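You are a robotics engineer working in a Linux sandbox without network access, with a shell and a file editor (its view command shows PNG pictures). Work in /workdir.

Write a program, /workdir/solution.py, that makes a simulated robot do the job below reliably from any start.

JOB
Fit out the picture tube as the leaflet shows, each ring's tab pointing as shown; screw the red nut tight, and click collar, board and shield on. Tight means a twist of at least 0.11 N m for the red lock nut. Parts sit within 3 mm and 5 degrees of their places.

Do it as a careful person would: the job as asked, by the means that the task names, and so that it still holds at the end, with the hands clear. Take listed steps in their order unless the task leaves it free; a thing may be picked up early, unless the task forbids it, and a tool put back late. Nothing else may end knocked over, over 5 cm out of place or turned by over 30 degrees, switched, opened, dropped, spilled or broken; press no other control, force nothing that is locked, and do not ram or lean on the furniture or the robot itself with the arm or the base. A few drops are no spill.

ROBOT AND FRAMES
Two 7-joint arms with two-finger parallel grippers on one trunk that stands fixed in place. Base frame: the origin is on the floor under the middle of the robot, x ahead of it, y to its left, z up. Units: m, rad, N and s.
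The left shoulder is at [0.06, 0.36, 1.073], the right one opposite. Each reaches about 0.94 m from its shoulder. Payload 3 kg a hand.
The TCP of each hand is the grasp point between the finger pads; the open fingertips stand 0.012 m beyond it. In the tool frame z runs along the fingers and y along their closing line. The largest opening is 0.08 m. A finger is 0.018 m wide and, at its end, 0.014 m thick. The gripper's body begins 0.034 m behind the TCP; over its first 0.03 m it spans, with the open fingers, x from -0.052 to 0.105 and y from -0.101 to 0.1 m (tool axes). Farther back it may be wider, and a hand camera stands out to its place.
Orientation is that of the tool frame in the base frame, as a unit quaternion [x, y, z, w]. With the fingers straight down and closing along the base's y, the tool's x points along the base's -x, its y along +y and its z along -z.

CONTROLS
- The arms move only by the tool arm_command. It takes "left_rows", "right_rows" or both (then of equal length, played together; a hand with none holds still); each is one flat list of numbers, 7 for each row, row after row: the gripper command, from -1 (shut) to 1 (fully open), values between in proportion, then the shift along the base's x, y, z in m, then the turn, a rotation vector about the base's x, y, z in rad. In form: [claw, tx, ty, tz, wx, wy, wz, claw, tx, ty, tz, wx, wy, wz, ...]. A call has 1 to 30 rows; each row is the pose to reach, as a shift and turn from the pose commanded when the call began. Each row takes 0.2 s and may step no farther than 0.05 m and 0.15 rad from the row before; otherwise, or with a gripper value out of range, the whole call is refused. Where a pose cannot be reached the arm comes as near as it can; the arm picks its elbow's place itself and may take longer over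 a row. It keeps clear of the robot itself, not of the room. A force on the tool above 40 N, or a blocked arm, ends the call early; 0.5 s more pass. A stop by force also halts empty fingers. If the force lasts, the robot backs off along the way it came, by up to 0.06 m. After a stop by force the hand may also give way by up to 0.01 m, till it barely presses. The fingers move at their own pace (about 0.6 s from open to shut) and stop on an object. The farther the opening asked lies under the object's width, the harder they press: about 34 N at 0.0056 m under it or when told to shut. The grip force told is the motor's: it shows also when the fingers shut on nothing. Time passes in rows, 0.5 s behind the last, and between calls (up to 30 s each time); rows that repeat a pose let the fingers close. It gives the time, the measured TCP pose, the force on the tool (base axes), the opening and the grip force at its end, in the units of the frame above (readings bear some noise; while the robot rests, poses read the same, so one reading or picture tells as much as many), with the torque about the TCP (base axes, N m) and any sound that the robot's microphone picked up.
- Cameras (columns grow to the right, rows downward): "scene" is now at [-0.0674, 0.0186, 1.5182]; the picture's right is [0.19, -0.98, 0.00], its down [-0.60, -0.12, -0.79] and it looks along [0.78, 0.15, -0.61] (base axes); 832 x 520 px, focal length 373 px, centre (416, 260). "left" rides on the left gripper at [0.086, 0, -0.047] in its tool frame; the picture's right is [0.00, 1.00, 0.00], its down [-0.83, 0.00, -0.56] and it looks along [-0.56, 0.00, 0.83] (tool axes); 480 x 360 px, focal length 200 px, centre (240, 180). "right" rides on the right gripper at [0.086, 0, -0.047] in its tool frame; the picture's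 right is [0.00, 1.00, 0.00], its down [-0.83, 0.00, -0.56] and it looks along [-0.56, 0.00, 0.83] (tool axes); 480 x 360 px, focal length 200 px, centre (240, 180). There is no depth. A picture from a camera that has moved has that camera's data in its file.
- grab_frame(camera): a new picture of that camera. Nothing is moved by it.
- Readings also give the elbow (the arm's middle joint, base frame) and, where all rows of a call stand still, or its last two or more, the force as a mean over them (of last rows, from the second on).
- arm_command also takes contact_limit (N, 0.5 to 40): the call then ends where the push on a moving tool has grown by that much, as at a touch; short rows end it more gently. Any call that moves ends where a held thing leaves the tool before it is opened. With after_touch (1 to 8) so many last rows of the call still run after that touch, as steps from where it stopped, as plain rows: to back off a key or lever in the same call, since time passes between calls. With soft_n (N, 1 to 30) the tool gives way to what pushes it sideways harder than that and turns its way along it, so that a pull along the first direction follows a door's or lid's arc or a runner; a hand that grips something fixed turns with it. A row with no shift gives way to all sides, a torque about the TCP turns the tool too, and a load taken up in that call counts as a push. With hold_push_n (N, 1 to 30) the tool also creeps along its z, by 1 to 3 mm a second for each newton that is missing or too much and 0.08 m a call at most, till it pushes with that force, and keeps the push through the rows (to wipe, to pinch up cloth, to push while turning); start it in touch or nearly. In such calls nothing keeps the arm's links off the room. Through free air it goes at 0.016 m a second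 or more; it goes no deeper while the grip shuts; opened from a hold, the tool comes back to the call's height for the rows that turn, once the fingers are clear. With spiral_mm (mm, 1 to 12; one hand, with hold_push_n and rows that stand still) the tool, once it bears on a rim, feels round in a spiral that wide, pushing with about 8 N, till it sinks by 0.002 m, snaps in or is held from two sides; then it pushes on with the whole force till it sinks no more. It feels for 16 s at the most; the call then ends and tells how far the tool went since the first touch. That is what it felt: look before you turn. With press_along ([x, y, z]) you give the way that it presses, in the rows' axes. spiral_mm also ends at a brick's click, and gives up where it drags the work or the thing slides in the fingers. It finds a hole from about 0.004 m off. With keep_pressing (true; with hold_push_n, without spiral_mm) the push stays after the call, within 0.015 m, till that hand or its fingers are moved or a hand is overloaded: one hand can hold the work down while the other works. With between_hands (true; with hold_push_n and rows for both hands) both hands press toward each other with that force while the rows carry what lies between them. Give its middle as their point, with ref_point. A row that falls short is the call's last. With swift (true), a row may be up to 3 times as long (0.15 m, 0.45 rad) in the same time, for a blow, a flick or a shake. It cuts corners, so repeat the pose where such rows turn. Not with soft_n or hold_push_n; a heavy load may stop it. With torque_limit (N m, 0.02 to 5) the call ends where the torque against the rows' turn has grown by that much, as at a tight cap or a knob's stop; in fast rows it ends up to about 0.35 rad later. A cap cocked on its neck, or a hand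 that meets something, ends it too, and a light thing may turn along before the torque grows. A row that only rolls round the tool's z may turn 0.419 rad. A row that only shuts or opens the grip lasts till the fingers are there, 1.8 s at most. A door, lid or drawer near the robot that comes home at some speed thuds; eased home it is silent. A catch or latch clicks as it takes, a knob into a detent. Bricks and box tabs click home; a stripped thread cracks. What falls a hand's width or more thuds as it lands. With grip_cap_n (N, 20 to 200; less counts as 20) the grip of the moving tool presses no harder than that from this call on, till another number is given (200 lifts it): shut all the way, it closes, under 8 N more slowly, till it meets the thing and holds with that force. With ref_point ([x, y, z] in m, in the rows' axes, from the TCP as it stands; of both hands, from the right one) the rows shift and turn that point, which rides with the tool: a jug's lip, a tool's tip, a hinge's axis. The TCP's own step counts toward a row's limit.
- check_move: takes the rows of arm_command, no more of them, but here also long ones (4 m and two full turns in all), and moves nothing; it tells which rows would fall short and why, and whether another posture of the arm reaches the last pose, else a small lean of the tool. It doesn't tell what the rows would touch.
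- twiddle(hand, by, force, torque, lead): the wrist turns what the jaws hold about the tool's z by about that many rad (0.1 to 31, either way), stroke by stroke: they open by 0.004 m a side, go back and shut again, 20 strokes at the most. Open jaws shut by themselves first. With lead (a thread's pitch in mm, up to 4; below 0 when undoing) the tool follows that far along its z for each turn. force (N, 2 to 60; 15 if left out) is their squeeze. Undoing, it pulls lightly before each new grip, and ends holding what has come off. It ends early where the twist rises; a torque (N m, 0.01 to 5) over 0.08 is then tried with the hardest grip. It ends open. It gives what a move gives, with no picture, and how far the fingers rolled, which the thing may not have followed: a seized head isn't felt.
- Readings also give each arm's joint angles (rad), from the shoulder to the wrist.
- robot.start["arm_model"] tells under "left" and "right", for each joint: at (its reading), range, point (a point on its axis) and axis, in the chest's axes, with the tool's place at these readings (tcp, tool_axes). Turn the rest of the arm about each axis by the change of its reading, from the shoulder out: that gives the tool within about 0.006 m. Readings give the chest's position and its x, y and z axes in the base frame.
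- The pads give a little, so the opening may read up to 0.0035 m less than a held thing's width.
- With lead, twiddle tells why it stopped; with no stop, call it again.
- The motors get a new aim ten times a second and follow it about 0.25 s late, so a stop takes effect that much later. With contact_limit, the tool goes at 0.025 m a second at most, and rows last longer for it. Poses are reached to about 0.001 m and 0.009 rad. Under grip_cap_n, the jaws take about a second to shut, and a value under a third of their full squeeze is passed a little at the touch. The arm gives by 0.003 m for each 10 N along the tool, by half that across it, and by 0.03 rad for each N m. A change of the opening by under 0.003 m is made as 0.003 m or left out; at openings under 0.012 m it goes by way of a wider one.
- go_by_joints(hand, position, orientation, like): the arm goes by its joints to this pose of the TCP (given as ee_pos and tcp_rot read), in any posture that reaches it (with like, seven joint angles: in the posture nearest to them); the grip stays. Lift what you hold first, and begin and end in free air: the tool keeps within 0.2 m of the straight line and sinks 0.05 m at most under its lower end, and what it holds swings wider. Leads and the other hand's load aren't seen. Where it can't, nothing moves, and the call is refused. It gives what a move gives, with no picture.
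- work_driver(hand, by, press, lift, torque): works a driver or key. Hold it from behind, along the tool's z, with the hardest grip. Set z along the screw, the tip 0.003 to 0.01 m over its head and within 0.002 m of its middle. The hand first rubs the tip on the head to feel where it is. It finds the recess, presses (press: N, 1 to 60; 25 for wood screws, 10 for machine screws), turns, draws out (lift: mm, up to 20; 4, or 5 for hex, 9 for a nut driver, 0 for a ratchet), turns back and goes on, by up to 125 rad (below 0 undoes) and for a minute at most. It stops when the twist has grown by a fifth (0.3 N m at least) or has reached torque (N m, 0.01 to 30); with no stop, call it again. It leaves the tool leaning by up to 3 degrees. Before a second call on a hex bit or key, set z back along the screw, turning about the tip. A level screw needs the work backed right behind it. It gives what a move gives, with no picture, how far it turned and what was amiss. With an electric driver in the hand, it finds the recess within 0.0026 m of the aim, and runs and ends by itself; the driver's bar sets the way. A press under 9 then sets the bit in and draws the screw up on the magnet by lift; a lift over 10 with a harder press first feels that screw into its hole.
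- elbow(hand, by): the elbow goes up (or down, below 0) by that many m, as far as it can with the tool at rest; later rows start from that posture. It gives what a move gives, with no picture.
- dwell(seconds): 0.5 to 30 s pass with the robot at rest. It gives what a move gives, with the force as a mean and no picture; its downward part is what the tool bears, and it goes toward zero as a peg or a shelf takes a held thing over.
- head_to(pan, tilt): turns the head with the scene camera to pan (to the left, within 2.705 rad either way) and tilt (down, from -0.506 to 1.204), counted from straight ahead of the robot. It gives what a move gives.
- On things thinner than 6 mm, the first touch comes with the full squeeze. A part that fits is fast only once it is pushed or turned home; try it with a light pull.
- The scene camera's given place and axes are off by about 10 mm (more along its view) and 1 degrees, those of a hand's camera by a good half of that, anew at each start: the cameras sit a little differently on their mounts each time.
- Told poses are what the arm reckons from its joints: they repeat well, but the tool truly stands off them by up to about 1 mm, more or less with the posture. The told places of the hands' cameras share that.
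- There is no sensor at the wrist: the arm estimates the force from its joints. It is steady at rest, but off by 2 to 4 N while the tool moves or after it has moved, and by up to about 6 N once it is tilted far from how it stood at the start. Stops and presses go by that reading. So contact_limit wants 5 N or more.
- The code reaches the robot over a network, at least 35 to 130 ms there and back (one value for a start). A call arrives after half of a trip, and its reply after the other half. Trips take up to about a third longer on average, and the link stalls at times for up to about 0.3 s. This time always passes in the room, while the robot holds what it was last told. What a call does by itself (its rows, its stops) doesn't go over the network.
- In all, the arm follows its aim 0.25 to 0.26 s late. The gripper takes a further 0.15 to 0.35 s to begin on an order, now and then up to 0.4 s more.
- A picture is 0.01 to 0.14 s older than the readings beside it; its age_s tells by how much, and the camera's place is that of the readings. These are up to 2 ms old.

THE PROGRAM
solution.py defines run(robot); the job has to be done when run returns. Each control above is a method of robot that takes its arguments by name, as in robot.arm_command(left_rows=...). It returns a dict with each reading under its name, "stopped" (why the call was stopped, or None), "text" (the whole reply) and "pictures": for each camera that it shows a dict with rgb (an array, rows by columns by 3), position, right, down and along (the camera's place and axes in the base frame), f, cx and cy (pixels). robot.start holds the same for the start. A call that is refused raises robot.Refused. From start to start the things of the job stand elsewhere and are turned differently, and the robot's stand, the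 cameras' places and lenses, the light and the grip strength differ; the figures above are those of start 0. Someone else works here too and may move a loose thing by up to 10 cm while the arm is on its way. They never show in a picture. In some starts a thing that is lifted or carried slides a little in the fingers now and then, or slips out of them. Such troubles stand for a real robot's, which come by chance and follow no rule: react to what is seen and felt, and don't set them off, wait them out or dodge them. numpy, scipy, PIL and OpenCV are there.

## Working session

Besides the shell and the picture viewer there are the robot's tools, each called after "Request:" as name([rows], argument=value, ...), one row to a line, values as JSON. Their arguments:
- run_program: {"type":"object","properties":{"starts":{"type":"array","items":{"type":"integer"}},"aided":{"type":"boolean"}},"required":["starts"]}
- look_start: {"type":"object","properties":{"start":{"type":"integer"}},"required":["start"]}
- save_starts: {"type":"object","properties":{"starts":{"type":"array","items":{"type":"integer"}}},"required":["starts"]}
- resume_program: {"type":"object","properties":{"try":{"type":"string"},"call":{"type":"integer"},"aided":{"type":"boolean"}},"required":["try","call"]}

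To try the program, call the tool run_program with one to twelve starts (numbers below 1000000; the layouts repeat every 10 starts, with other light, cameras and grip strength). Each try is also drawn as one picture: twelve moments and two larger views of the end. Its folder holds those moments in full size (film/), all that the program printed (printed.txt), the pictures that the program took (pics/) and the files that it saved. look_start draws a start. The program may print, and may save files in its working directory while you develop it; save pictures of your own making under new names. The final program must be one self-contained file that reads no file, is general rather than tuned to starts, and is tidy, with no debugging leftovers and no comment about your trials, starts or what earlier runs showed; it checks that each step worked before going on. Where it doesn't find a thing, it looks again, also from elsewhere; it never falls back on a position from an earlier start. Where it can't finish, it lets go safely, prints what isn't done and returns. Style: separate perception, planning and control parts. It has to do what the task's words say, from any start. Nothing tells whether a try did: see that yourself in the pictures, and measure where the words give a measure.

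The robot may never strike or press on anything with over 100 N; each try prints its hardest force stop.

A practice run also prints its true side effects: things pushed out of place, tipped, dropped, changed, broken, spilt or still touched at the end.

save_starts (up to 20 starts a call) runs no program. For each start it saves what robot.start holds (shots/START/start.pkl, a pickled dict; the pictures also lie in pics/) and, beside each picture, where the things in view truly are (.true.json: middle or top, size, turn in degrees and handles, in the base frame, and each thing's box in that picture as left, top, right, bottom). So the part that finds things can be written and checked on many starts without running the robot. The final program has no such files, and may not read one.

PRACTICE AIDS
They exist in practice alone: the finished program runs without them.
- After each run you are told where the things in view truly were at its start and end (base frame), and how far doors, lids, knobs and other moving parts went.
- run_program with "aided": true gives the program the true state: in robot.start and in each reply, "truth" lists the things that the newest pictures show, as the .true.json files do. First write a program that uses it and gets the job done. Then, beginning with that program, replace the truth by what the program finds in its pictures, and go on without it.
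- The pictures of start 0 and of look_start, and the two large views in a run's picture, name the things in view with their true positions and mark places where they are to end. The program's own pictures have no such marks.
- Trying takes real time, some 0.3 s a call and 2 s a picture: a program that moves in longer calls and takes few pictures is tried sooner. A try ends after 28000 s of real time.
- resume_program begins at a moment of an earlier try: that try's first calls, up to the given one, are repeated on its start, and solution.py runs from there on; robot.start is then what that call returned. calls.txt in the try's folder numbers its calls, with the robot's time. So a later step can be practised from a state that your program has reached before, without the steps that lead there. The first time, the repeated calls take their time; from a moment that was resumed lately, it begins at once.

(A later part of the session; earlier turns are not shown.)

```bash
cd /workdir; cat dbg.py
```

```text
# ---- development wrapper (never in the final file) ----
import pickle, time as _time, sys as _sys, traceback as _tb
np.set_printoptions(precision=1, suppress=True, linewidth=200)
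_TN = {'tube': 'picture tube', 'coil': 'blue degaussing coil', 'yoke': 'deflection yoke', 'purple ring': 'purple magnet ring', 'green ring': 'green magnet ring', 'yellow ring': 'yellow magnet ring', 'spacer': 'white spacer', 'nut': 'red lock nut', 'collar': 'steel neck collar', 'board': 'brown neck board', 'shield': 'tin shield', 'ring board': 'ring board', 'yoke rest': 'yoke rest', 'board rest': 'board rest'}
class _D: truth = []; n = 0; t = 0; calls = 0; log = None; job = None; depth = 0
def _log(*a):
    if _D.log is None: _D.log = open('log.txt', 'w')
    print('%4.0f c%-3d' % (_D.t, _D.calls) + ' ' * _D.depth, *a, file=_D.log, flush=True)
def _err(kind, frame):
    if frame is None: return 'None'
    T = [t for t in _D.truth or [] if t['name'] == _TN[kind.name]]
    s = '%s y%.0f t%.0f' % (np.round(frame[:3, 3] * 1000, 1).tolist(), yaw_of(frame) / DEG, tilt_of(frame) / DEG)
    if not T: return s
    lo, hi = kind.skin.min(0), kind.skin.max(0); m = (lo + hi) / 2
    if kind.name == 'yoke': m = np.array([0, 0, 0.035])
    if kind.name == 'tube': m = np.array([0, 0, 0.108])
    c = apply(frame, m); t = min(T, key=lambda t: norm(t['centre'] - c))
    return s + ' ERR %s yaw %.0f tilt %d' % ((c - t['centre']) * 1000, wrap(yaw_of(frame) - (t['yaw'] - 90) * DEG, kind.period) / DEG if kind.period else 0, t['tilt'])
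_call = Link.call
def _c(self, control, **a):
    r = _call(self, control, **a); _D.calls += 1; _D.t = r.get('time', _D.t)
    if control == 'grab_frame': _D.truth = r.get('truth')
    else:
        h = a.get('hand') or ('left' if 'left_rows' in a else 'right')
        x = [l.split("joints allow a turn about the tool's z of: ")[0][:130] if 'joints allow' not in l or control != 'twiddle' else l[-130:] for l in r['text'].split('\n') if 'joints allow' not in l or control == 'twiddle']
        x = [l for l in x if not l.startswith('stops so far')]
        x = [l[:130].replace('the force on the tool changed by as much as was asked', 'TOUCH').split('; the commanded')[0] for l in x if not l.startswith(('left_', 'right_', 'time', 'chest', 'head'))]
        o = {k: v for k, v in a.items() if not k.endswith('rows') and k not in ('press_along', 'hand')}
        e = r[h + '_elbow']; _D.elb = min(getattr(_D, 'elb', 0), e[1])
        if control == 'go_by_joints': o = {}; _D.elbows = getattr(_D, 'elbows', 0) + 1
        if x or o: _log(' ', h[0], control[:7], o, np.round(np.array(r[h + '_ee_pos']) * 1000, 1).tolist(), 'F', r[h + '_contact_force'], 'gap', r[h + '_finger_gap'], 'J3', r[h + '_joint angles'][2], x)
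    return r
Link.call = _c
_view = Arm.view
def _v(self, picture=None):
    v = _view(self, picture); _D.n += 1; v.n = _D.n
    pickle.dump((dict(rgb=v.rgb, f=v.focal, cx=240., cy=180., position=v.told[:3, 3], right=v.told[:3, 0], down=v.told[:3, 1], along=v.told[:3, 2]), v.hand, v.tool, v.gap, _D.truth), open('v%03d.pkl' % _D.n, 'wb'))
    return v
Arm.view = _v
def _state():
    j = _D.job; sc = j.scene
    return dict(mount=j.calibration.mount, tint=j.calibration.tint, table=(sc.table.frame, sc.table.half), frames=[None if t.frame is None else t.frame.copy() for t in [sc.tube, sc.stands[0], *sc.parts, *sc.stands[1:]]], loose=[p in sc.loose for p in sc.parts], lost=[t.lost for t in [sc.tube, sc.stands[0], *sc.parts, *sc.stands[1:]]])
def _wrap(name, before, after):
    f = globals()[name]
    def g(*a, **k):
        b = before(*a, **k); st = _state(); t0 = _time.process_time(); _D.fits = []; r = f(*a, **k)
        pickle.dump((st, b), open('%s%03d.pkl' % (name, _D.n), 'wb'))
        _log(name, 'v%d' % _D.n, after(r, *a, **k), '|', ' '.join('%.2f/%.2f' % x for x in _D.fits[:8])); return r
    globals()[name] = g
_fit = Fit.__init__
def _fi(self, *a, **k): _fit(self, *a, **k); _D.fits.append((self.score, self.support))
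Fit.__init__ = _fi; _D.fits = []
_ix = lambda p: _D.job.scene.parts.index(p)
_wrap('confirm', lambda sc, p, vs: (_ix(p), [v.n for v in vs], [v.n for v in p.views]), lambda r, sc, p, vs: '%s %s%s' % (p.kind.name, _err(p.kind, p.frame), ' LOST' * int(p.lost)))
_wrap('held_pose', lambda sc, p, g, v: (_ix(p), g, v.n), lambda r, sc, p, g, v: '%s %s d%s' % (p.kind.name, _err(p.kind, v.tool @ (g if r is None else r)), 'NONE' if r is None else step_between(g, r) / np.repeat([MM, DEG], 3)))
_wrap('track_tube', lambda sc, vs, sl, *a: ([v.n for v in vs], sl), lambda r, sc, *a: _err(sc.tube.kind, sc.tube.frame) + ' LOST' * int(sc.tube.lost))
_wrap('fitted_pose', lambda sc, p, g, vs: (_ix(p), g, [v.n for v in vs]), lambda r, sc, p, g, vs: '%s %s off%s' % (p.kind.name, _err(p.kind, r), '' if r is None else step_between(g, r) / np.repeat([MM, DEG], 3)))
_wrap('find_things', lambda sc, th, vs, ar: ([v.n for v in vs], (ar.frame, ar.half), [t.kind.name for t in th]), lambda r, sc, th, vs, ar: '; '.join('%s %s' % (t.kind.name, 'LOST' if t.lost else np.round(t.frame[:3, 3] * 1000).astype(int).tolist()) for t in th))
def _step(name):
    f = getattr(Job, name)
    def g(self, *a):
        d = []
        for x in a:
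            if isinstance(x, Part): d.append(x.kind.name)
            if isinstance(x, Transfer): d.append('%s yaw %.0f lean %.0f cost %.1f goal %s' % (x.arm.hand, x.grasp.yaw / DEG, x.grasp.lean / DEG, x.cost, np.round(x.goal[:3, 3], 3).tolist()))
            if isinstance(x, Drag): d.append('%s shift %s turn %.0f' % (x.arm.hand, x.shift * 1000, x.turn / DEG))
        if name != 'go': _log(name.upper(), *d)
        _D.depth += 1
        try: return f(self, *a)
        except Failed as e:
            if not hasattr(e, 'seen'): e.seen = 1; _log('FAILED', e); print('%.0f %s: %s' % (_D.t, name, str(e)[:110]))
            raise
        finally: _D.depth -= 1
    setattr(Job, name, g)
for _n in ('go', 'survey', 'find', 'gauge_tube', 'take', 'set_down', 'drag', 'line_up', 'put_on', 'tighten', 'attempt', 'recover', 'approach', 'turn_tab', 'centre', 'press_home'):
    if hasattr(Job, _n): _step(_n)
_init = Job.__init__
def _i(self, robot): _D.job = self; _init(self, robot); pickle.dump(robot.start, open('start.pkl', 'wb'))
Job.__init__ = _i
_sv = Job.survey
def _s(self):
    _sv(self); sc = self.scene
    pickle.dump(((sc.table.frame, sc.table.half), (sc.clutter.corner, np.float16(sc.clutter.grid)), [(b.frame, b.kind.shape[0].low, b.kind.shape[0].high) for b in sc.fixtures]), open('room.pkl', 'wb'))
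Job.survey = _s
_run = run
def run(robot):
    t0 = _time.process_time()
    try: _run(robot)
    except Exception: print(_tb.format_exc()[-900:])
    print('cpu %.0f views %d elbow %.3f x%d loose %s' % (_time.process_time() - t0, _D.n, _D.elb, getattr(_D, 'elbows', 0), [p.kind.name for p in _D.job.scene.loose] if _D.job.scene else None))
```

Request:
run_program(starts=[82,86,89,90,91,92,93,94])

```text
start 82: the program ran to its end; ended at 778 s after 416 calls; force stops 0; side effects: none; picture: runs/036_start82/film.png
truly, at the start (base frame, m): picture tube middle [0.729, 0.155, 0.968], turned -86.0 degrees; blue degaussing coil middle [0.71, 0.397, 0.865], turned -22.0 degrees; deflection yoke middle [0.636, 0.464, 0.905], turned -71.0 degrees; purple magnet ring middle [0.707, -0.04, 0.878], turned -100.0 degrees; white spacer middle [0.782, -0.052, 0.878], turned -100.0 degrees; green magnet ring middle [0.696, -0.105, 0.878], turned -100.0 degrees; white spacer middle [0.77, -0.118, 0.878], turned -100.0 degrees; yellow magnet ring middle [0.685, -0.171, 0.878], turned -100.0 degrees; white spacer middle [0.759, -0.184, 0.878], turned -100.0 degrees; red lock nut middle [0.748, -0.25, 0.88], turned -10.0 degrees; steel neck collar middle [0.681, -0.238, 0.88], turned -10.0 degrees; brown neck board middle [0.893, 0.208, 0.871], turned -165.0 degrees; tin shield middle [0.595, 0.114, 0.867], turned 161.0 degrees; ring board middle [0.711, -0.142, 0.869], turned -100.0 degrees; small spray bottle trigger middle [0.72, 0.619, 1.04], turned to -0.0 degrees (shut 0.0, open 20.0)
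truly, at the end (base frame, m): picture tube middle [0.73, 0.155, 0.968], turned -86.0 degrees; blue degaussing coil middle [0.73, 0.154, 0.887], turned -86.0 degrees; deflection yoke middle [0.729, 0.155, 0.999], turned -84.0 degrees; purple magnet ring middle [0.729, 0.162, 1.006], turned -175.0 degrees; white spacer middle [0.73, 0.155, 1.027], turned -96.0 degrees; green magnet ring middle [0.723, 0.154, 1.015], turned -84.0 degrees; yellow magnet ring middle [0.731, 0.147, 1.023], turned 5.0 degrees; red lock nut middle [0.73, 0.155, 1.034], turned -31.0 degrees; steel neck collar middle [0.73, 0.155, 1.045], turned -8.0 degrees; brown neck board middle [0.73, 0.155, 1.076], turned -86.0 degrees; tin shield middle [0.736, 0.155, 1.087], turned 95.0 degrees
truly, parts that move: small spray bottle trigger turns from 0 (shut) to 20 (open) degrees: -0 at the start, -0 to -0 on the way, -0 at the end; right door of the cupboard turns from 0 (shut) to 110 (open) degrees: 0 at the start, 0 to 0 on the way, 0 at the end
cpu 96 views 97 elbow -0.368 x7 loose []

start 86: the program ran to its end; ended at 712 s after 357 calls; force stops 1, the hardest at 40 N; side effects: none; picture: runs/036_start86/film.png
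truly, at the start (base frame, m): picture tube middle [0.652, 0.15, 0.968], turned -85.0 degrees; blue degaussing coil middle [0.667, 0.397, 0.865], turned -177.0 degrees; deflection yoke middle [0.65, 0.467, 0.905], turned -4.0 degrees; purple magnet ring middle [0.648, -0.038, 0.878], turned -88.0 degrees; white spacer middle [0.723, -0.035, 0.878], turned -88.0 degrees; green magnet ring middle [0.65, -0.104, 0.878], turned -88.0 degrees; white spacer middle [0.725, -0.102, 0.878], turned -88.0 degrees; yellow magnet ring middle [0.652, -0.171, 0.878], turned -88.0 degrees; white spacer middle [0.728, -0.168, 0.878], turned -88.0 degrees; red lock nut middle [0.73, -0.235, 0.88], turned 2.0 degrees; steel neck collar middle [0.662, -0.237, 0.88], turned 2.0 degrees; brown neck board middle [0.856, 0.479, 0.879], turned -51.0 degrees; tin shield middle [0.568, -0.141, 0.872], turned 14.0 degrees; small spray bottle trigger middle [0.67, 0.619, 1.04], turned to -0.0 degrees (shut 0.0, open 20.0); ring board middle [0.671, -0.137, 0.869], turned -88.0 degrees
truly, at the end (base frame, m): picture tube middle [0.652, 0.15, 0.968], turned -84.0 degrees; blue degaussing coil middle [0.652, 0.151, 0.887], turned 96.0 degrees; deflection yoke middle [0.65, 0.15, 0.999], turned -83.0 degrees; purple magnet ring middle [0.651, 0.157, 1.006], turned -174.0 degrees; green magnet ring middle [0.644, 0.149, 1.015], turned -83.0 degrees; yellow magnet ring middle [0.652, 0.142, 1.023], turned 6.0 degrees; red lock nut middle [0.651, 0.15, 1.034], turned -17.0 degrees; steel neck collar middle [0.652, 0.15, 1.045], turned -11.0 degrees; brown neck board middle [0.652, 0.15, 1.076], turned -84.0 degrees; tin shield middle [0.657, 0.151, 1.087], turned -84.0 degrees
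truly, parts that move: small spray bottle trigger turns from 0 (shut) to 20 (open) degrees: -0 at the start, -0 to -0 on the way, -0 at the end
cpu 76 views 84 elbow -0.406 x10 loose []

start 89: the program ran to its end; ended at 798 s after 422 calls; force stops 0; side effects: none; picture: runs/036_start89/film.png
truly, at the start (base frame, m): picture tube middle [0.723, 0.166, 0.968], turned -92.0 degrees; blue degaussing coil middle [0.669, 0.41, 0.865], turned -88.0 degrees; deflection yoke middle [0.933, 0.203, 0.898], turned 167.0 degrees; purple magnet ring middle [0.667, -0.026, 0.878], turned -90.0 degrees; white spacer middle [0.743, -0.026, 0.878], turned -90.0 degrees; green magnet ring middle [0.667, -0.093, 0.878], turned -90.0 degrees; white spacer middle [0.743, -0.093, 0.878], turned -90.0 degrees; yellow magnet ring middle [0.667, -0.16, 0.878], turned -90.0 degrees; white spacer middle [0.743, -0.16, 0.878], turned -90.0 degrees; red lock nut middle [0.743, -0.226, 0.88], turned 0.0 degrees; steel neck collar middle [0.675, -0.226, 0.88], turned 0.0 degrees; brown neck board middle [0.805, 0.503, 0.871], turned 93.0 degrees; tin shield middle [0.579, 0.053, 0.867], turned -27.0 degrees; ring board middle [0.688, -0.126, 0.869], turned -90.0 degrees
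truly, at the end (base frame, m): picture tube middle [0.723, 0.166, 0.968], turned -92.0 degrees; blue degaussing coil middle [0.722, 0.166, 0.887], turned -92.0 degrees; deflection yoke middle [0.722, 0.166, 0.999], turned -91.0 degrees; purple magnet ring middle [0.723, 0.173, 1.006], turned -180.0 degrees; white spacer middle [0.722, 0.165, 1.027], turned -92.0 degrees; green magnet ring middle [0.716, 0.166, 1.015], turned -92.0 degrees; yellow magnet ring middle [0.722, 0.159, 1.023], turned -2.0 degrees; red lock nut middle [0.723, 0.166, 1.034], turned -65.0 degrees; steel neck collar middle [0.723, 0.166, 1.045], turned -2.0 degrees; brown neck board middle [0.723, 0.166, 1.076], turned -92.0 degrees; tin shield middle [0.729, 0.166, 1.087], turned -92.0 degrees
truly, parts that move: small spray bottle trigger turns from 0 (shut) to 20 (open) degrees: -0 at the start, -0 to -0 on the way, -0 at the end; right door of the cupboard turns from 0 (shut) to 110 (open) degrees: 0 at the start, 0 to 0 on the way, 0 at the end
120 attempt: the coil is not in its place
664 take: the fingers did not close on the shield
cpu 98 views 100 elbow -0.401 x8 loose []

start 90: the program ran to its end; ended at 851 s after 445 calls; force stops 0; side effects: none; picture: runs/036_start90/film.png
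truly, at the start (base frame, m): picture tube middle [0.695, 0.164, 0.968], turned -76.0 degrees; blue degaussing coil middle [0.703, 0.435, 0.865], turned 9.0 degrees; deflection yoke middle [0.669, 0.47, 0.903], turned -132.0 degrees; purple magnet ring middle [0.685, -0.018, 0.878], turned -90.0 degrees; white spacer middle [0.76, -0.018, 0.878], turned -90.0 degrees; green magnet ring middle [0.684, -0.085, 0.878], turned -90.0 degrees; white spacer middle [0.76, -0.085, 0.878], turned -90.0 degrees; yellow magnet ring middle [0.684, -0.151, 0.878], turned -90.0 degrees; white spacer middle [0.759, -0.152, 0.878], turned -90.0 degrees; red lock nut middle [0.759, -0.219, 0.88], turned 0.0 degrees; steel neck collar middle [0.691, -0.218, 0.88], turned 0.0 degrees; brown neck board middle [0.962, 0.206, 0.871], turned 37.0 degrees; tin shield middle [0.72, -0.285, 0.867], turned 156.0 degrees; ring board middle [0.705, -0.118, 0.869], turned -90.0 degrees
truly, at the end (base frame, m): picture tube middle [0.695, 0.164, 0.968], turned -76.0 degrees; blue degaussing coil middle [0.695, 0.164, 0.887], turned -76.0 degrees; deflection yoke middle [0.694, 0.164, 0.999], turned -75.0 degrees; purple magnet ring middle [0.692, 0.171, 1.006], turned -166.0 degrees; white spacer middle [0.694, 0.164, 1.027], turned -99.0 degrees; green magnet ring middle [0.687, 0.161, 1.015], turned -76.0 degrees; yellow magnet ring middle [0.696, 0.157, 1.023], turned 15.0 degrees; red lock nut middle [0.695, 0.164, 1.034], turned -23.0 degrees; steel neck collar middle [0.695, 0.164, 1.045], turned -6.0 degrees; brown neck board middle [0.695, 0.164, 1.076], turned -75.0 degrees; tin shield middle [0.7, 0.165, 1.087], turned 106.0 degrees
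truly, parts that move: small spray bottle trigger turns from 0 (shut) to 20 (open) degrees: -0 at the start, -0 to -0 on the way, -0 at the end; right door of the cupboard turns from 0 (shut) to 110 (open) degrees: 0 at the start, 0 to 0 on the way, 0 at the end
153 attempt: the coil is not in its place
cpu 99 views 104 elbow -0.391 x10 loose []

start 91: the program ran to its end; ended at 721 s after 368 calls; force stops 0; side effects: none; picture: runs/036_start91/film.png
truly, at the start (base frame, m): picture tube middle [0.728, 0.195, 0.968], turned -94.0 degrees; blue degaussing coil middle [0.674, 0.44, 0.865], turned 84.0 degrees; deflection yoke middle [0.704, 0.483, 0.898], turned -58.0 degrees; purple magnet ring middle [0.672, 0.016, 0.878], turned -86.0 degrees; white spacer middle [0.747, 0.021, 0.878], turned -86.0 degrees; green magnet ring middle [0.677, -0.051, 0.878], turned -86.0 degrees; white spacer middle [0.752, -0.045, 0.878], turned -86.0 degrees; yellow magnet ring middle [0.681, -0.117, 0.878], turned -86.0 degrees; white spacer middle [0.756, -0.112, 0.878], turned -86.0 degrees; red lock nut middle [0.761, -0.179, 0.88], turned 4.0 degrees; steel neck collar middle [0.693, -0.183, 0.88], turned 4.0 degrees; brown neck board middle [0.827, 0.472, 0.871], turned 143.0 degrees; tin shield middle [0.588, -0.262, 0.867], turned -68.0 degrees; ring board middle [0.699, -0.082, 0.869], turned -86.0 degrees; leaflet middle [0.936, -0.075, 0.993], turned -90.0 degrees
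truly, at the end (base frame, m): picture tube middle [0.728, 0.195, 0.968], turned -94.0 degrees; blue degaussing coil middle [0.729, 0.195, 0.887], turned 86.0 degrees; deflection yoke middle [0.727, 0.195, 0.999], turned -93.0 degrees; purple magnet ring middle [0.729, 0.203, 1.006], turned 177.0 degrees; green magnet ring middle [0.721, 0.196, 1.015], turned -92.0 degrees; white spacer middle [0.728, 0.195, 1.027], turned -90.0 degrees; yellow magnet ring middle [0.728, 0.187, 1.023], turned -1.0 degrees; red lock nut middle [0.728, 0.195, 1.034], turned -65.0 degrees; steel neck collar middle [0.728, 0.195, 1.045], turned -1.0 degrees; brown neck board middle [0.728, 0.195, 1.076], turned -93.0 degrees; tin shield middle [0.734, 0.195, 1.087], turned -94.0 degrees
truly, parts that move: small spray bottle trigger turns from 0 (shut) to 20 (open) degrees: -0 at the start, -0 to -0 on the way, -0 at the end; right door of the cupboard turns from 0 (shut) to 110 (open) degrees: 0 at the start, 0 to 0 on the way, 0 at the end
198 attempt: the purple ring is not in its place
cpu 79 views 86 elbow -0.401 x2 loose []

start 92: the program ran to its end; ended at 881 s after 472 calls; force stops 0; side effects: none; picture: runs/036_start92/film.png
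truly, at the start (base frame, m): picture tube middle [0.729, 0.155, 0.968], turned -86.0 degrees; blue degaussing coil middle [0.71, 0.397, 0.865], turned -22.0 degrees; deflection yoke middle [0.636, 0.464, 0.905], turned -71.0 degrees; purple magnet ring middle [0.707, -0.04, 0.878], turned -100.0 degrees; white spacer middle [0.782, -0.052, 0.878], turned -100.0 degrees; green magnet ring middle [0.696, -0.105, 0.878], turned -100.0 degrees; white spacer middle [0.77, -0.118, 0.878], turned -100.0 degrees; yellow magnet ring middle [0.685, -0.171, 0.878], turned -100.0 degrees; white spacer middle [0.759, -0.184, 0.878], turned -100.0 degrees; red lock nut middle [0.748, -0.25, 0.88], turned -10.0 degrees; steel neck collar middle [0.681, -0.238, 0.88], turned -10.0 degrees; brown neck board middle [0.893, 0.208, 0.871], turned -165.0 degrees; tin shield middle [0.595, 0.114, 0.867], turned 161.0 degrees; ring board middle [0.711, -0.142, 0.869], turned -100.0 degrees; small spray bottle trigger middle [0.72, 0.619, 1.04], turned to -0.0 degrees (shut 0.0, open 20.0); leaflet middle [0.936, -0.075, 0.993], turned -90.0 degrees
truly, at the end (base frame, m): picture tube middle [0.729, 0.155, 0.968], turned -86.0 degrees; blue degaussing coil middle [0.728, 0.156, 0.887], turned -86.0 degrees; deflection yoke middle [0.728, 0.155, 0.999], turned -85.0 degrees; purple magnet ring middle [0.728, 0.162, 1.006], turned -174.0 degrees; green magnet ring middle [0.721, 0.154, 1.015], turned -85.0 degrees; yellow magnet ring middle [0.73, 0.147, 1.023], turned 5.0 degrees; red lock nut middle [0.729, 0.155, 1.034], turned -30.0 degrees; steel neck collar middle [0.729, 0.155, 1.045], turned -5.0 degrees; brown neck board middle [0.977, 0.185, 0.871], turned -166.0 degrees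; tin shield middle [0.595, 0.114, 0.867], turned 161.0 degrees; small spray bottle trigger middle [0.72, 0.619, 1.04], turned to -0.0 degrees (shut 0.0, open 20.0)
truly, parts that move: small spray bottle trigger turns from 0 (shut) to 20 (open) degrees: -0 at the start, -0 to -0 on the way, -0 at the end; right door of the cupboard turns from 0 (shut) to 110 (open) degrees: 0 at the start, 0 to 0 on the way, 0 at the end
213 go: the yoke slipped out of the fingers
719 attempt: the board is out of reach
756 attempt: the board is out of reach
768 attempt: the board is out of reach
777 attempt: the board is out of reach
812 attempt: the board is out of reach
825 attempt: the board is out of reach
834 attempt: the board is out of reach
869 attempt: the board is out of reach
Stopped: the board is out of reach. Not fitted: board, shield.
cpu 128 views 137 elbow -0.379 x8 loose ['board', 'shield']

start 93: the program ran to its end; ended at 739 s after 384 calls; force stops 0; side effects: none; picture: runs/036_start93/film.png
truly, at the start (base frame, m): picture tube middle [0.705, 0.044, 0.968], turned -85.0 degrees; blue degaussing coil middle [0.786, 0.298, 0.865], turned 91.0 degrees; deflection yoke middle [0.94, 0.112, 0.902], turned 136.0 degrees; purple magnet ring middle [0.725, -0.12, 0.878], turned -90.0 degrees; white spacer middle [0.8, -0.12, 0.878], turned -90.0 degrees; green magnet ring middle [0.725, -0.187, 0.878], turned -90.0 degrees; white spacer middle [0.8, -0.187, 0.878], turned -90.0 degrees; yellow magnet ring middle [0.725, -0.253, 0.878], turned -90.0 degrees; white spacer middle [0.8, -0.253, 0.878], turned -90.0 degrees; red lock nut middle [0.8, -0.32, 0.88], turned 0.0 degrees; steel neck collar middle [0.732, -0.32, 0.88],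 turned 0.0 degrees; brown neck board middle [0.946, 0.4, 0.875], turned 87.0 degrees; tin shield middle [0.739, -0.389, 0.867], turned 86.0 degrees; ring board middle [0.745, -0.22, 0.869], turned -90.0 degrees
truly, at the end (base frame, m): picture tube middle [0.705, 0.044, 0.968], turned -85.0 degrees; blue degaussing coil middle [0.706, 0.045, 0.887], turned 95.0 degrees; deflection yoke middle [0.704, 0.044, 0.999], turned -85.0 degrees; purple magnet ring middle [0.704, 0.051, 1.006], turned -175.0 degrees; white spacer middle [0.705, 0.044, 1.027], turned -68.0 degrees; green magnet ring middle [0.697, 0.043, 1.015], turned -85.0 degrees; white spacer middle [0.705, 0.044, 1.019], turned -78.0 degrees; yellow magnet ring middle [0.705, 0.037, 1.023], turned 3.0 degrees; red lock nut middle [0.704, 0.044, 1.034], turned -6.0 degrees; steel neck collar middle [0.705, 0.044, 1.045], turned 4.0 degrees; brown neck board middle [0.705, 0.044, 1.076], turned -86.0 degrees; tin shield middle [0.711, 0.045, 1.087], turned 94.0 degrees
truly, parts that move: small spray bottle trigger turns from 0 (shut) to 20 (open) degrees: -0 at the start, -0 to -0 on the way, -0 at the end
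290 attempt: the purple ring is not in its place
cpu 92 views 95 elbow -0.414 x7 loose []

start 94: the program ran to its end; ended at 779 s after 409 calls; force stops 0; side effects: none; picture: runs/036_start94/film.png
truly, at the start (base frame, m): picture tube middle [0.671, 0.167, 0.968], turned 105.0 degrees; blue degaussing coil middle [0.698, 0.436, 0.865], turned 12.0 degrees; deflection yoke middle [0.634, 0.42, 0.903], turned 89.0 degrees; purple magnet ring middle [0.685, -0.033, 0.878], turned -85.0 degrees; white spacer middle [0.76, -0.026, 0.878], turned -85.0 degrees; green magnet ring middle [0.691, -0.099, 0.878], turned -85.0 degrees; white spacer middle [0.766, -0.092, 0.878], turned -85.0 degrees; yellow magnet ring middle [0.697, -0.165, 0.878], turned -85.0 degrees; white spacer middle [0.772, -0.158, 0.878], turned -85.0 degrees; red lock nut middle [0.778, -0.225, 0.88], turned 5.0 degrees; steel neck collar middle [0.711, -0.231, 0.88], turned 5.0 degrees; brown neck board middle [0.931, 0.191, 0.871], turned 169.0 degrees; tin shield middle [0.621, -0.053, 0.875], turned 171.0 degrees; ring board middle [0.714, -0.13, 0.869], turned -85.0 degrees; small spray bottle trigger middle [0.72, 0.619, 1.04], turned to -0.0 degrees (shut 0.0, open 20.0)
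truly, at the end (base frame, m): picture tube middle [0.671, 0.167, 0.968], turned 105.0 degrees; blue degaussing coil middle [0.671, 0.168, 0.887], turned 104.0 degrees; deflection yoke middle [0.671, 0.167, 0.999], turned 105.0 degrees; purple magnet ring middle [0.673, 0.16, 1.006], turned 16.0 degrees; white spacer middle [0.67, 0.168, 1.027], turned -89.0 degrees; green magnet ring middle [0.677, 0.168, 1.015], turned 104.0 degrees; yellow magnet ring middle [0.668, 0.174, 1.023], turned -164.0 degrees; red lock nut middle [0.67, 0.167, 1.034], turned -14.0 degrees; steel neck collar middle [0.671, 0.167, 1.045], turned -40.0 degrees; brown neck board middle [0.671, 0.167, 1.076], turned 104.0 degrees; tin shield middle [0.665, 0.165, 1.087], turned 103.0 degrees
truly, parts that move: small spray bottle trigger turns from 0 (shut) to 20 (open) degrees: -0 at the start, -0 to -0 on the way, -0 at the end; right door of the cupboard turns from 0 (shut) to 110 (open) degrees: 0 at the start, 0 to 0 on the way, 0 at the end
170 attempt: the coil is not in its place
cpu 93 views 101 elbow -0.416 x12 loose []
```

```bash
cd /workdir; cut -c1-230 runs/036_start92/log.txt | grep -n -v "^ *[0-9]* c[0-9]* *[lr] " | sed -n 1,75p
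```

```text
1:   0 c0   SURVEY
2:  41 c32   find_things v16 tube [729, 155, 861]; coil [710, 396, 860]; yoke [640, 459, 871]; purple ring [715, -41, 876]; spacer [759, -184, 879]; green ring [704, -107, 875]; spacer [770, -118, 878]; yellow ring [692, -173, 878];
3:  41 c32  GAUGE_TUBE
4:  76 c39   track_tube v19 [729.1, 155.0, 859.8] y-176 t0 | 0.57/0.84
5:  76 c39  ATTEMPT coil
6:  76 c39   APPROACH yoke
7:  82 c43    confirm v21 yoke [639.4, 462.0, 869.6] y-11 t6 | 0.58/0.49 0.61/0.67 0.61/0.67 0.50/0.50 0.55/0.64 0.49/0.60
8:  92 c48    confirm v23 yoke [639.7, 461.1, 869.2] y-161 t6 | 0.46/0.36 0.52/0.64 0.60/0.69 0.53/0.41 0.60/0.63 0.61/0.62
9: 102 c53    confirm v25 yoke [639.6, 461.4, 869.1] y-161 t6 | 0.56/0.50 0.59/0.67 0.60/0.68 0.55/0.44 0.63/0.62 0.61/0.62
10: 102 c53   TAKE yoke left yaw 90 lean 0 cost 0.2 goal [0.72, 0.397, 0.861]
12: 112 c60    held_pose v26 yoke [639.9, 461.3, 916.4] y-162 t6 d[ 0.7  0.2 -0.1 -0.1  0.3  0.6] | 0.62/0.53 0.58/0.54
13: 112 c60   SET_DOWN
14: 115 c62    held_pose v27 yoke [720.4, 396.7, 890.3] y-161 t0 dNONE | 0.61/0.50 0.62/0.53
17: 123 c68   APPROACH coil
18: 126 c72    confirm v29 coil [710.3, 396.3, 859.7] y68 t0 | 0.89/0.77 0.90/0.78 0.78/0.81 0.77/0.80
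19: 126 c72   TAKE coil left yaw -95 lean 0 cost 0.6 goal [0.729, 0.155, 0.882]
21: 139 c82    held_pose v30 coil [709.6, 397.5, 906.6] y69 t1 d[ 1.5  0.5  0.2  0.5 -0.4 -0.7] | 0.89/0.92 0.90/0.91
22: 139 c82   LINE_UP
23: 143 c84    held_pose v31 coil [729.4, 155.3, 1127.3] y5 t1 d[ 0.3  0.3  0.9  0.6 -0.1 -0.5] | 0.87/0.91 0.85/0.87
24: 143 c84    track_tube v31 [728.9, 154.9, 859.8] y-176 t0 | 0.67/0.78
25: 146 c87   PUT_ON
29: 164 c93   fitted_pose v32 coil [728.3, 155.2, 882.0] y4 t0 off[-0.6  0.4  0.2  0.   0.2  0.2] | 0.87/0.82 0.87/0.82 0.83/0.82 0.78/0.59
30: 164 c93   track_tube v32 [729.3, 154.8, 859.8] y-176 t0 | 0.42/0.60
31: 164 c93  APPROACH board
32: 173 c98   confirm v34 board [893.9, 207.1, 859.1] y105 t0 LOST | 0.26/0.32 0.27/0.32
33: 173 c98   FIND board
34: 184 c104   find_things v36 tube [729, 155, 860]; yoke [720, 397, 861]; purple ring [715, -41, 876]; spacer [759, -184, 879]; green ring [704, -107, 875]; spacer [770, -118, 878]; yellow ring [692, -173, 878]; spacer [781, -53, 87
35: 184 c104 RECOVER
37: 188 c105 APPROACH board
38: 188 c105  FIND board
39: 193 c109   find_things v38 tube [729, 155, 860]; yoke [720, 397, 861]; purple ring [715, -41, 876]; spacer [759, -184, 879]; green ring [704, -107, 875]; spacer [770, -118, 878]; yellow ring [692, -173, 878]; spacer [781, -53, 87
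40: 193 c109 RECOVER
42: 197 c110 ATTEMPT yoke
43: 197 c110  APPROACH yoke
44: 202 c114   confirm v40 yoke [716.5, 394.8, 863.5] y-161 t5 | 0.65/0.61 0.69/0.66 0.65/0.70 0.65/0.61 0.67/0.70 0.65/0.70
45: 202 c114  TAKE yoke left yaw 225 lean 0 cost 0.9 goal [0.73, 0.155, 0.964]
47: 212 c121   held_pose v41 yoke [717.5, 395.2, 910.3] y-160 t4 d[-0.9 -0.2  0.1  0.2 -1.2 -0.3] | 0.68/0.55 0.67/0.55
48: 212 c121  LINE_UP
50: 213 c122    FAILED the yoke slipped out of the fingers
51: 213 c122 RECOVER
53: 216 c123 ATTEMPT yoke
54: 216 c123  FIND yoke
55: 223 c127   find_things v43 tube [729, 155, 860]; yoke [760, 394, 864]; purple ring [715, -41, 876]; spacer [759, -184, 879]; green ring [704, -107, 875]; spacer [770, -118, 878]; yellow ring [692, -173, 878]; spacer [781, -53, 87
56: 223 c127  APPROACH yoke
57: 230 c131   confirm v45 yoke [760.6, 394.1, 863.3] y146 t6 | 0.60/0.55 0.64/0.67 0.64/0.66 0.57/0.58 0.62/0.69 0.62/0.69
58: 230 c131  TAKE yoke left yaw 225 lean 0 cost 0.9 goal [0.73, 0.155, 0.964]
60: 242 c140   held_pose v46 yoke [761.3, 393.9, 910.5] y147 t5 d[-1.2 -0.4  0.2  0.2 -1.6 -0.7] | 0.65/0.57 0.66/0.56
61: 242 c140  LINE_UP
62: 246 c142   held_pose v47 yoke [730.2, 154.3, 1094.3] y-177 t1 d[-0.5 -0.2 -0.1  0.2 -0.6  0.3] | 0.61/0.57 0.62/0.56
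63: 246 c142   track_tube v47 [729.0, 154.6, 859.8] y-176 t0 | 0.63/0.81
64: 247 c143  PUT_ON
67: 260 c148  fitted_pose v48 yoke [729.3, 154.6, 964.5] y-176 t0 off[0.  0.  0.7 0.1 0.1 0.6] | 0.73/0.61 0.72/0.61 0.74/0.61 0.70/0.50
68: 260 c148  track_tube v48 [728.8, 154.9, 859.8] y-176 t0 | 0.43/0.77
69: 260 c148 APPROACH board
70: 260 c148  FIND board
71: 292 c169   find_things v56 tube [729, 155, 860]; purple ring [715, -41, 876]; spacer [759, -184, 879]; green ring [704, -107, 875]; spacer [770, -118, 878]; yellow ring [692, -173, 878]; spacer [781, -53, 878]; nut [747, -249, 87
72: 292 c169 RECOVER
74: 299 c170 APPROACH board
75: 299 c170  FIND board
76: 305 c174   find_things v58 tube [729, 155, 860]; purple ring [715, -41, 876]; spacer [759, -184, 879]; green ring [704, -107, 875]; spacer [770, -118, 878]; yellow ring [692, -173, 878]; spacer [781, -53, 878]; nut [747, -249, 87
77: 305 c174 RECOVER
79: 309 c175 ATTEMPT purple ring
80: 309 c175  APPROACH purple ring
81: 314 c179   confirm v60 purple ring [714.9, -41.1, 876.0] y170 t0 | 0.84/0.91 0.85/0.92 0.84/0.91 0.74/0.90 0.74/0.90 0.75/0.90
82: 314 c179  TAKE purple ring left yaw 225 lean -18 cost 0.8 goal [0.729, 0.155, 1.004]
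84: 325 c188   held_pose v61 purple ring [715.2, -41.0, 923.2] y171 t0 d[-0.5 -0.   0.  -0.3  0.  -0.5] | 0.72/0.87 0.68/0.88
85: 325 c188  LINE_UP
86: 330 c190   held_pose v62 purple ring [729.3, 154.1, 1085.5] y93 t0 d[-0.3 -0.   0.2  0.3 -0.2  1.3] | 0.85/0.80 0.90/0.80
87: 330 c190   track_tube v62 [729.1, 154.8, 859.8] y-176 t0 | 0.56/0.51
88: 331 c191  PUT_ON
90: 338 c195  fitted_pose v63 purple ring [729.5, 154.7, 1004.4] y95 t0 off[ 0.  -0.1  0.6  0.   0.1  0.8] | 0.85/0.72 0.86/0.72 0.85/0.72 0.02/0.24 0.13/0.23 0.86/0.71
91: 338 c195  track_tube v63 [729.3, 155.0, 859.8] y-176 t0 | 0.52/0.51
92: 338 c195 ATTEMPT spacer
93: 338 c195  APPROACH spacer
94: 350 c202   confirm v65 spacer [759.8, -184.6, 876.1] y7 t0 | 0.80/1.00 0.78/1.00 0.72/0.97 0.75/0.97
```

```bash
cd /workdir && grep -n -i "force\b\|above\|overload\|blocked" runs/036_start86/log.txt | cut -c1-300 | head; cat sim_tube.txt | grep -c ok; grep FAIL sim_tube.txt
```

```text
139: 520 c264     l twiddle {'by': 14, 'force': 15, 'torque': 0.22, 'lead': 1.0} [650.4, 149.4, 1044.1] F [1.1, -2.9, -0.9] gap 0.0599 J3 0.337 ['fingers rolled: 13.998', 'strokes: 6']
140: 558 c265     l twiddle {'by': 14, 'force': 15, 'torque': 0.22, 'lead': 1.0} [651.0, 149.8, 1043.7] F [2.2, -2.8, 0.8] gap 0.0592 J3 0.152 ['fingers rolled: 4.869', 'strokes: 4', 'stopped: the twist at the wrist rose to the torque asked for']
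156: 599 c292     r arm_com {} [651.3, 148.5, 1052.1] F [-3.5, -2.1, 0.3] gap 0.0303 J3 -0.11 ['stopped in row 1 (right hand): the force on the tool passed its limit at 40 N (the readings are from after the stop); the commande']
64
L3 s2 [33. 34.] FAIL the yoke is out of reach 4s coi:l0.8 boa:drag RECOVER RECOVER RECOVER RECOVER RECOVER RECOVER RECOVER RECOVER
L3 s4 [65.  2.] FAIL the yoke is out of reach 21s coi:l0.8 boa:drag boa:l>1.2 RECOVER RECOVER RECOVER RECOVER RECOVER RECOVER RECOVER RECOVER
L4 s5 [50. 63.] FAIL the board is out of reach 33s yok:l>1.0 coi:l0.7 boa:drag boa:drag RECOVER RECOVER yok:l1.1 RECOVER RECOVER nut:r>1.0 col:r>0.9 RECOVER RECOVER RECOVER RECOVER RECOVER RECOVER RECOVER RECOVER
L3 s6 [60. 37.] FAIL the yoke is out of reach 4s coi:l0.8 boa:drag RECOVER RECOVER RECOVER RECOVER RECOVER RECOVER RECOVER RECOVER
L7 s6 [45.  5.] FAIL the board is out of reach 16s coi:r0.8 RECOVER RECOVER yok:r1.4 RECOVER RECOVER RECOVER RECOVER RECOVER RECOVER RECOVER RECOVER RECOVER RECOVER
L3 s7 [46. 32.] FAIL the yoke is out of reach 5s coi:l0.8 boa:drag RECOVER RECOVER RECOVER RECOVER RECOVER RECOVER RECOVER RECOVER
```

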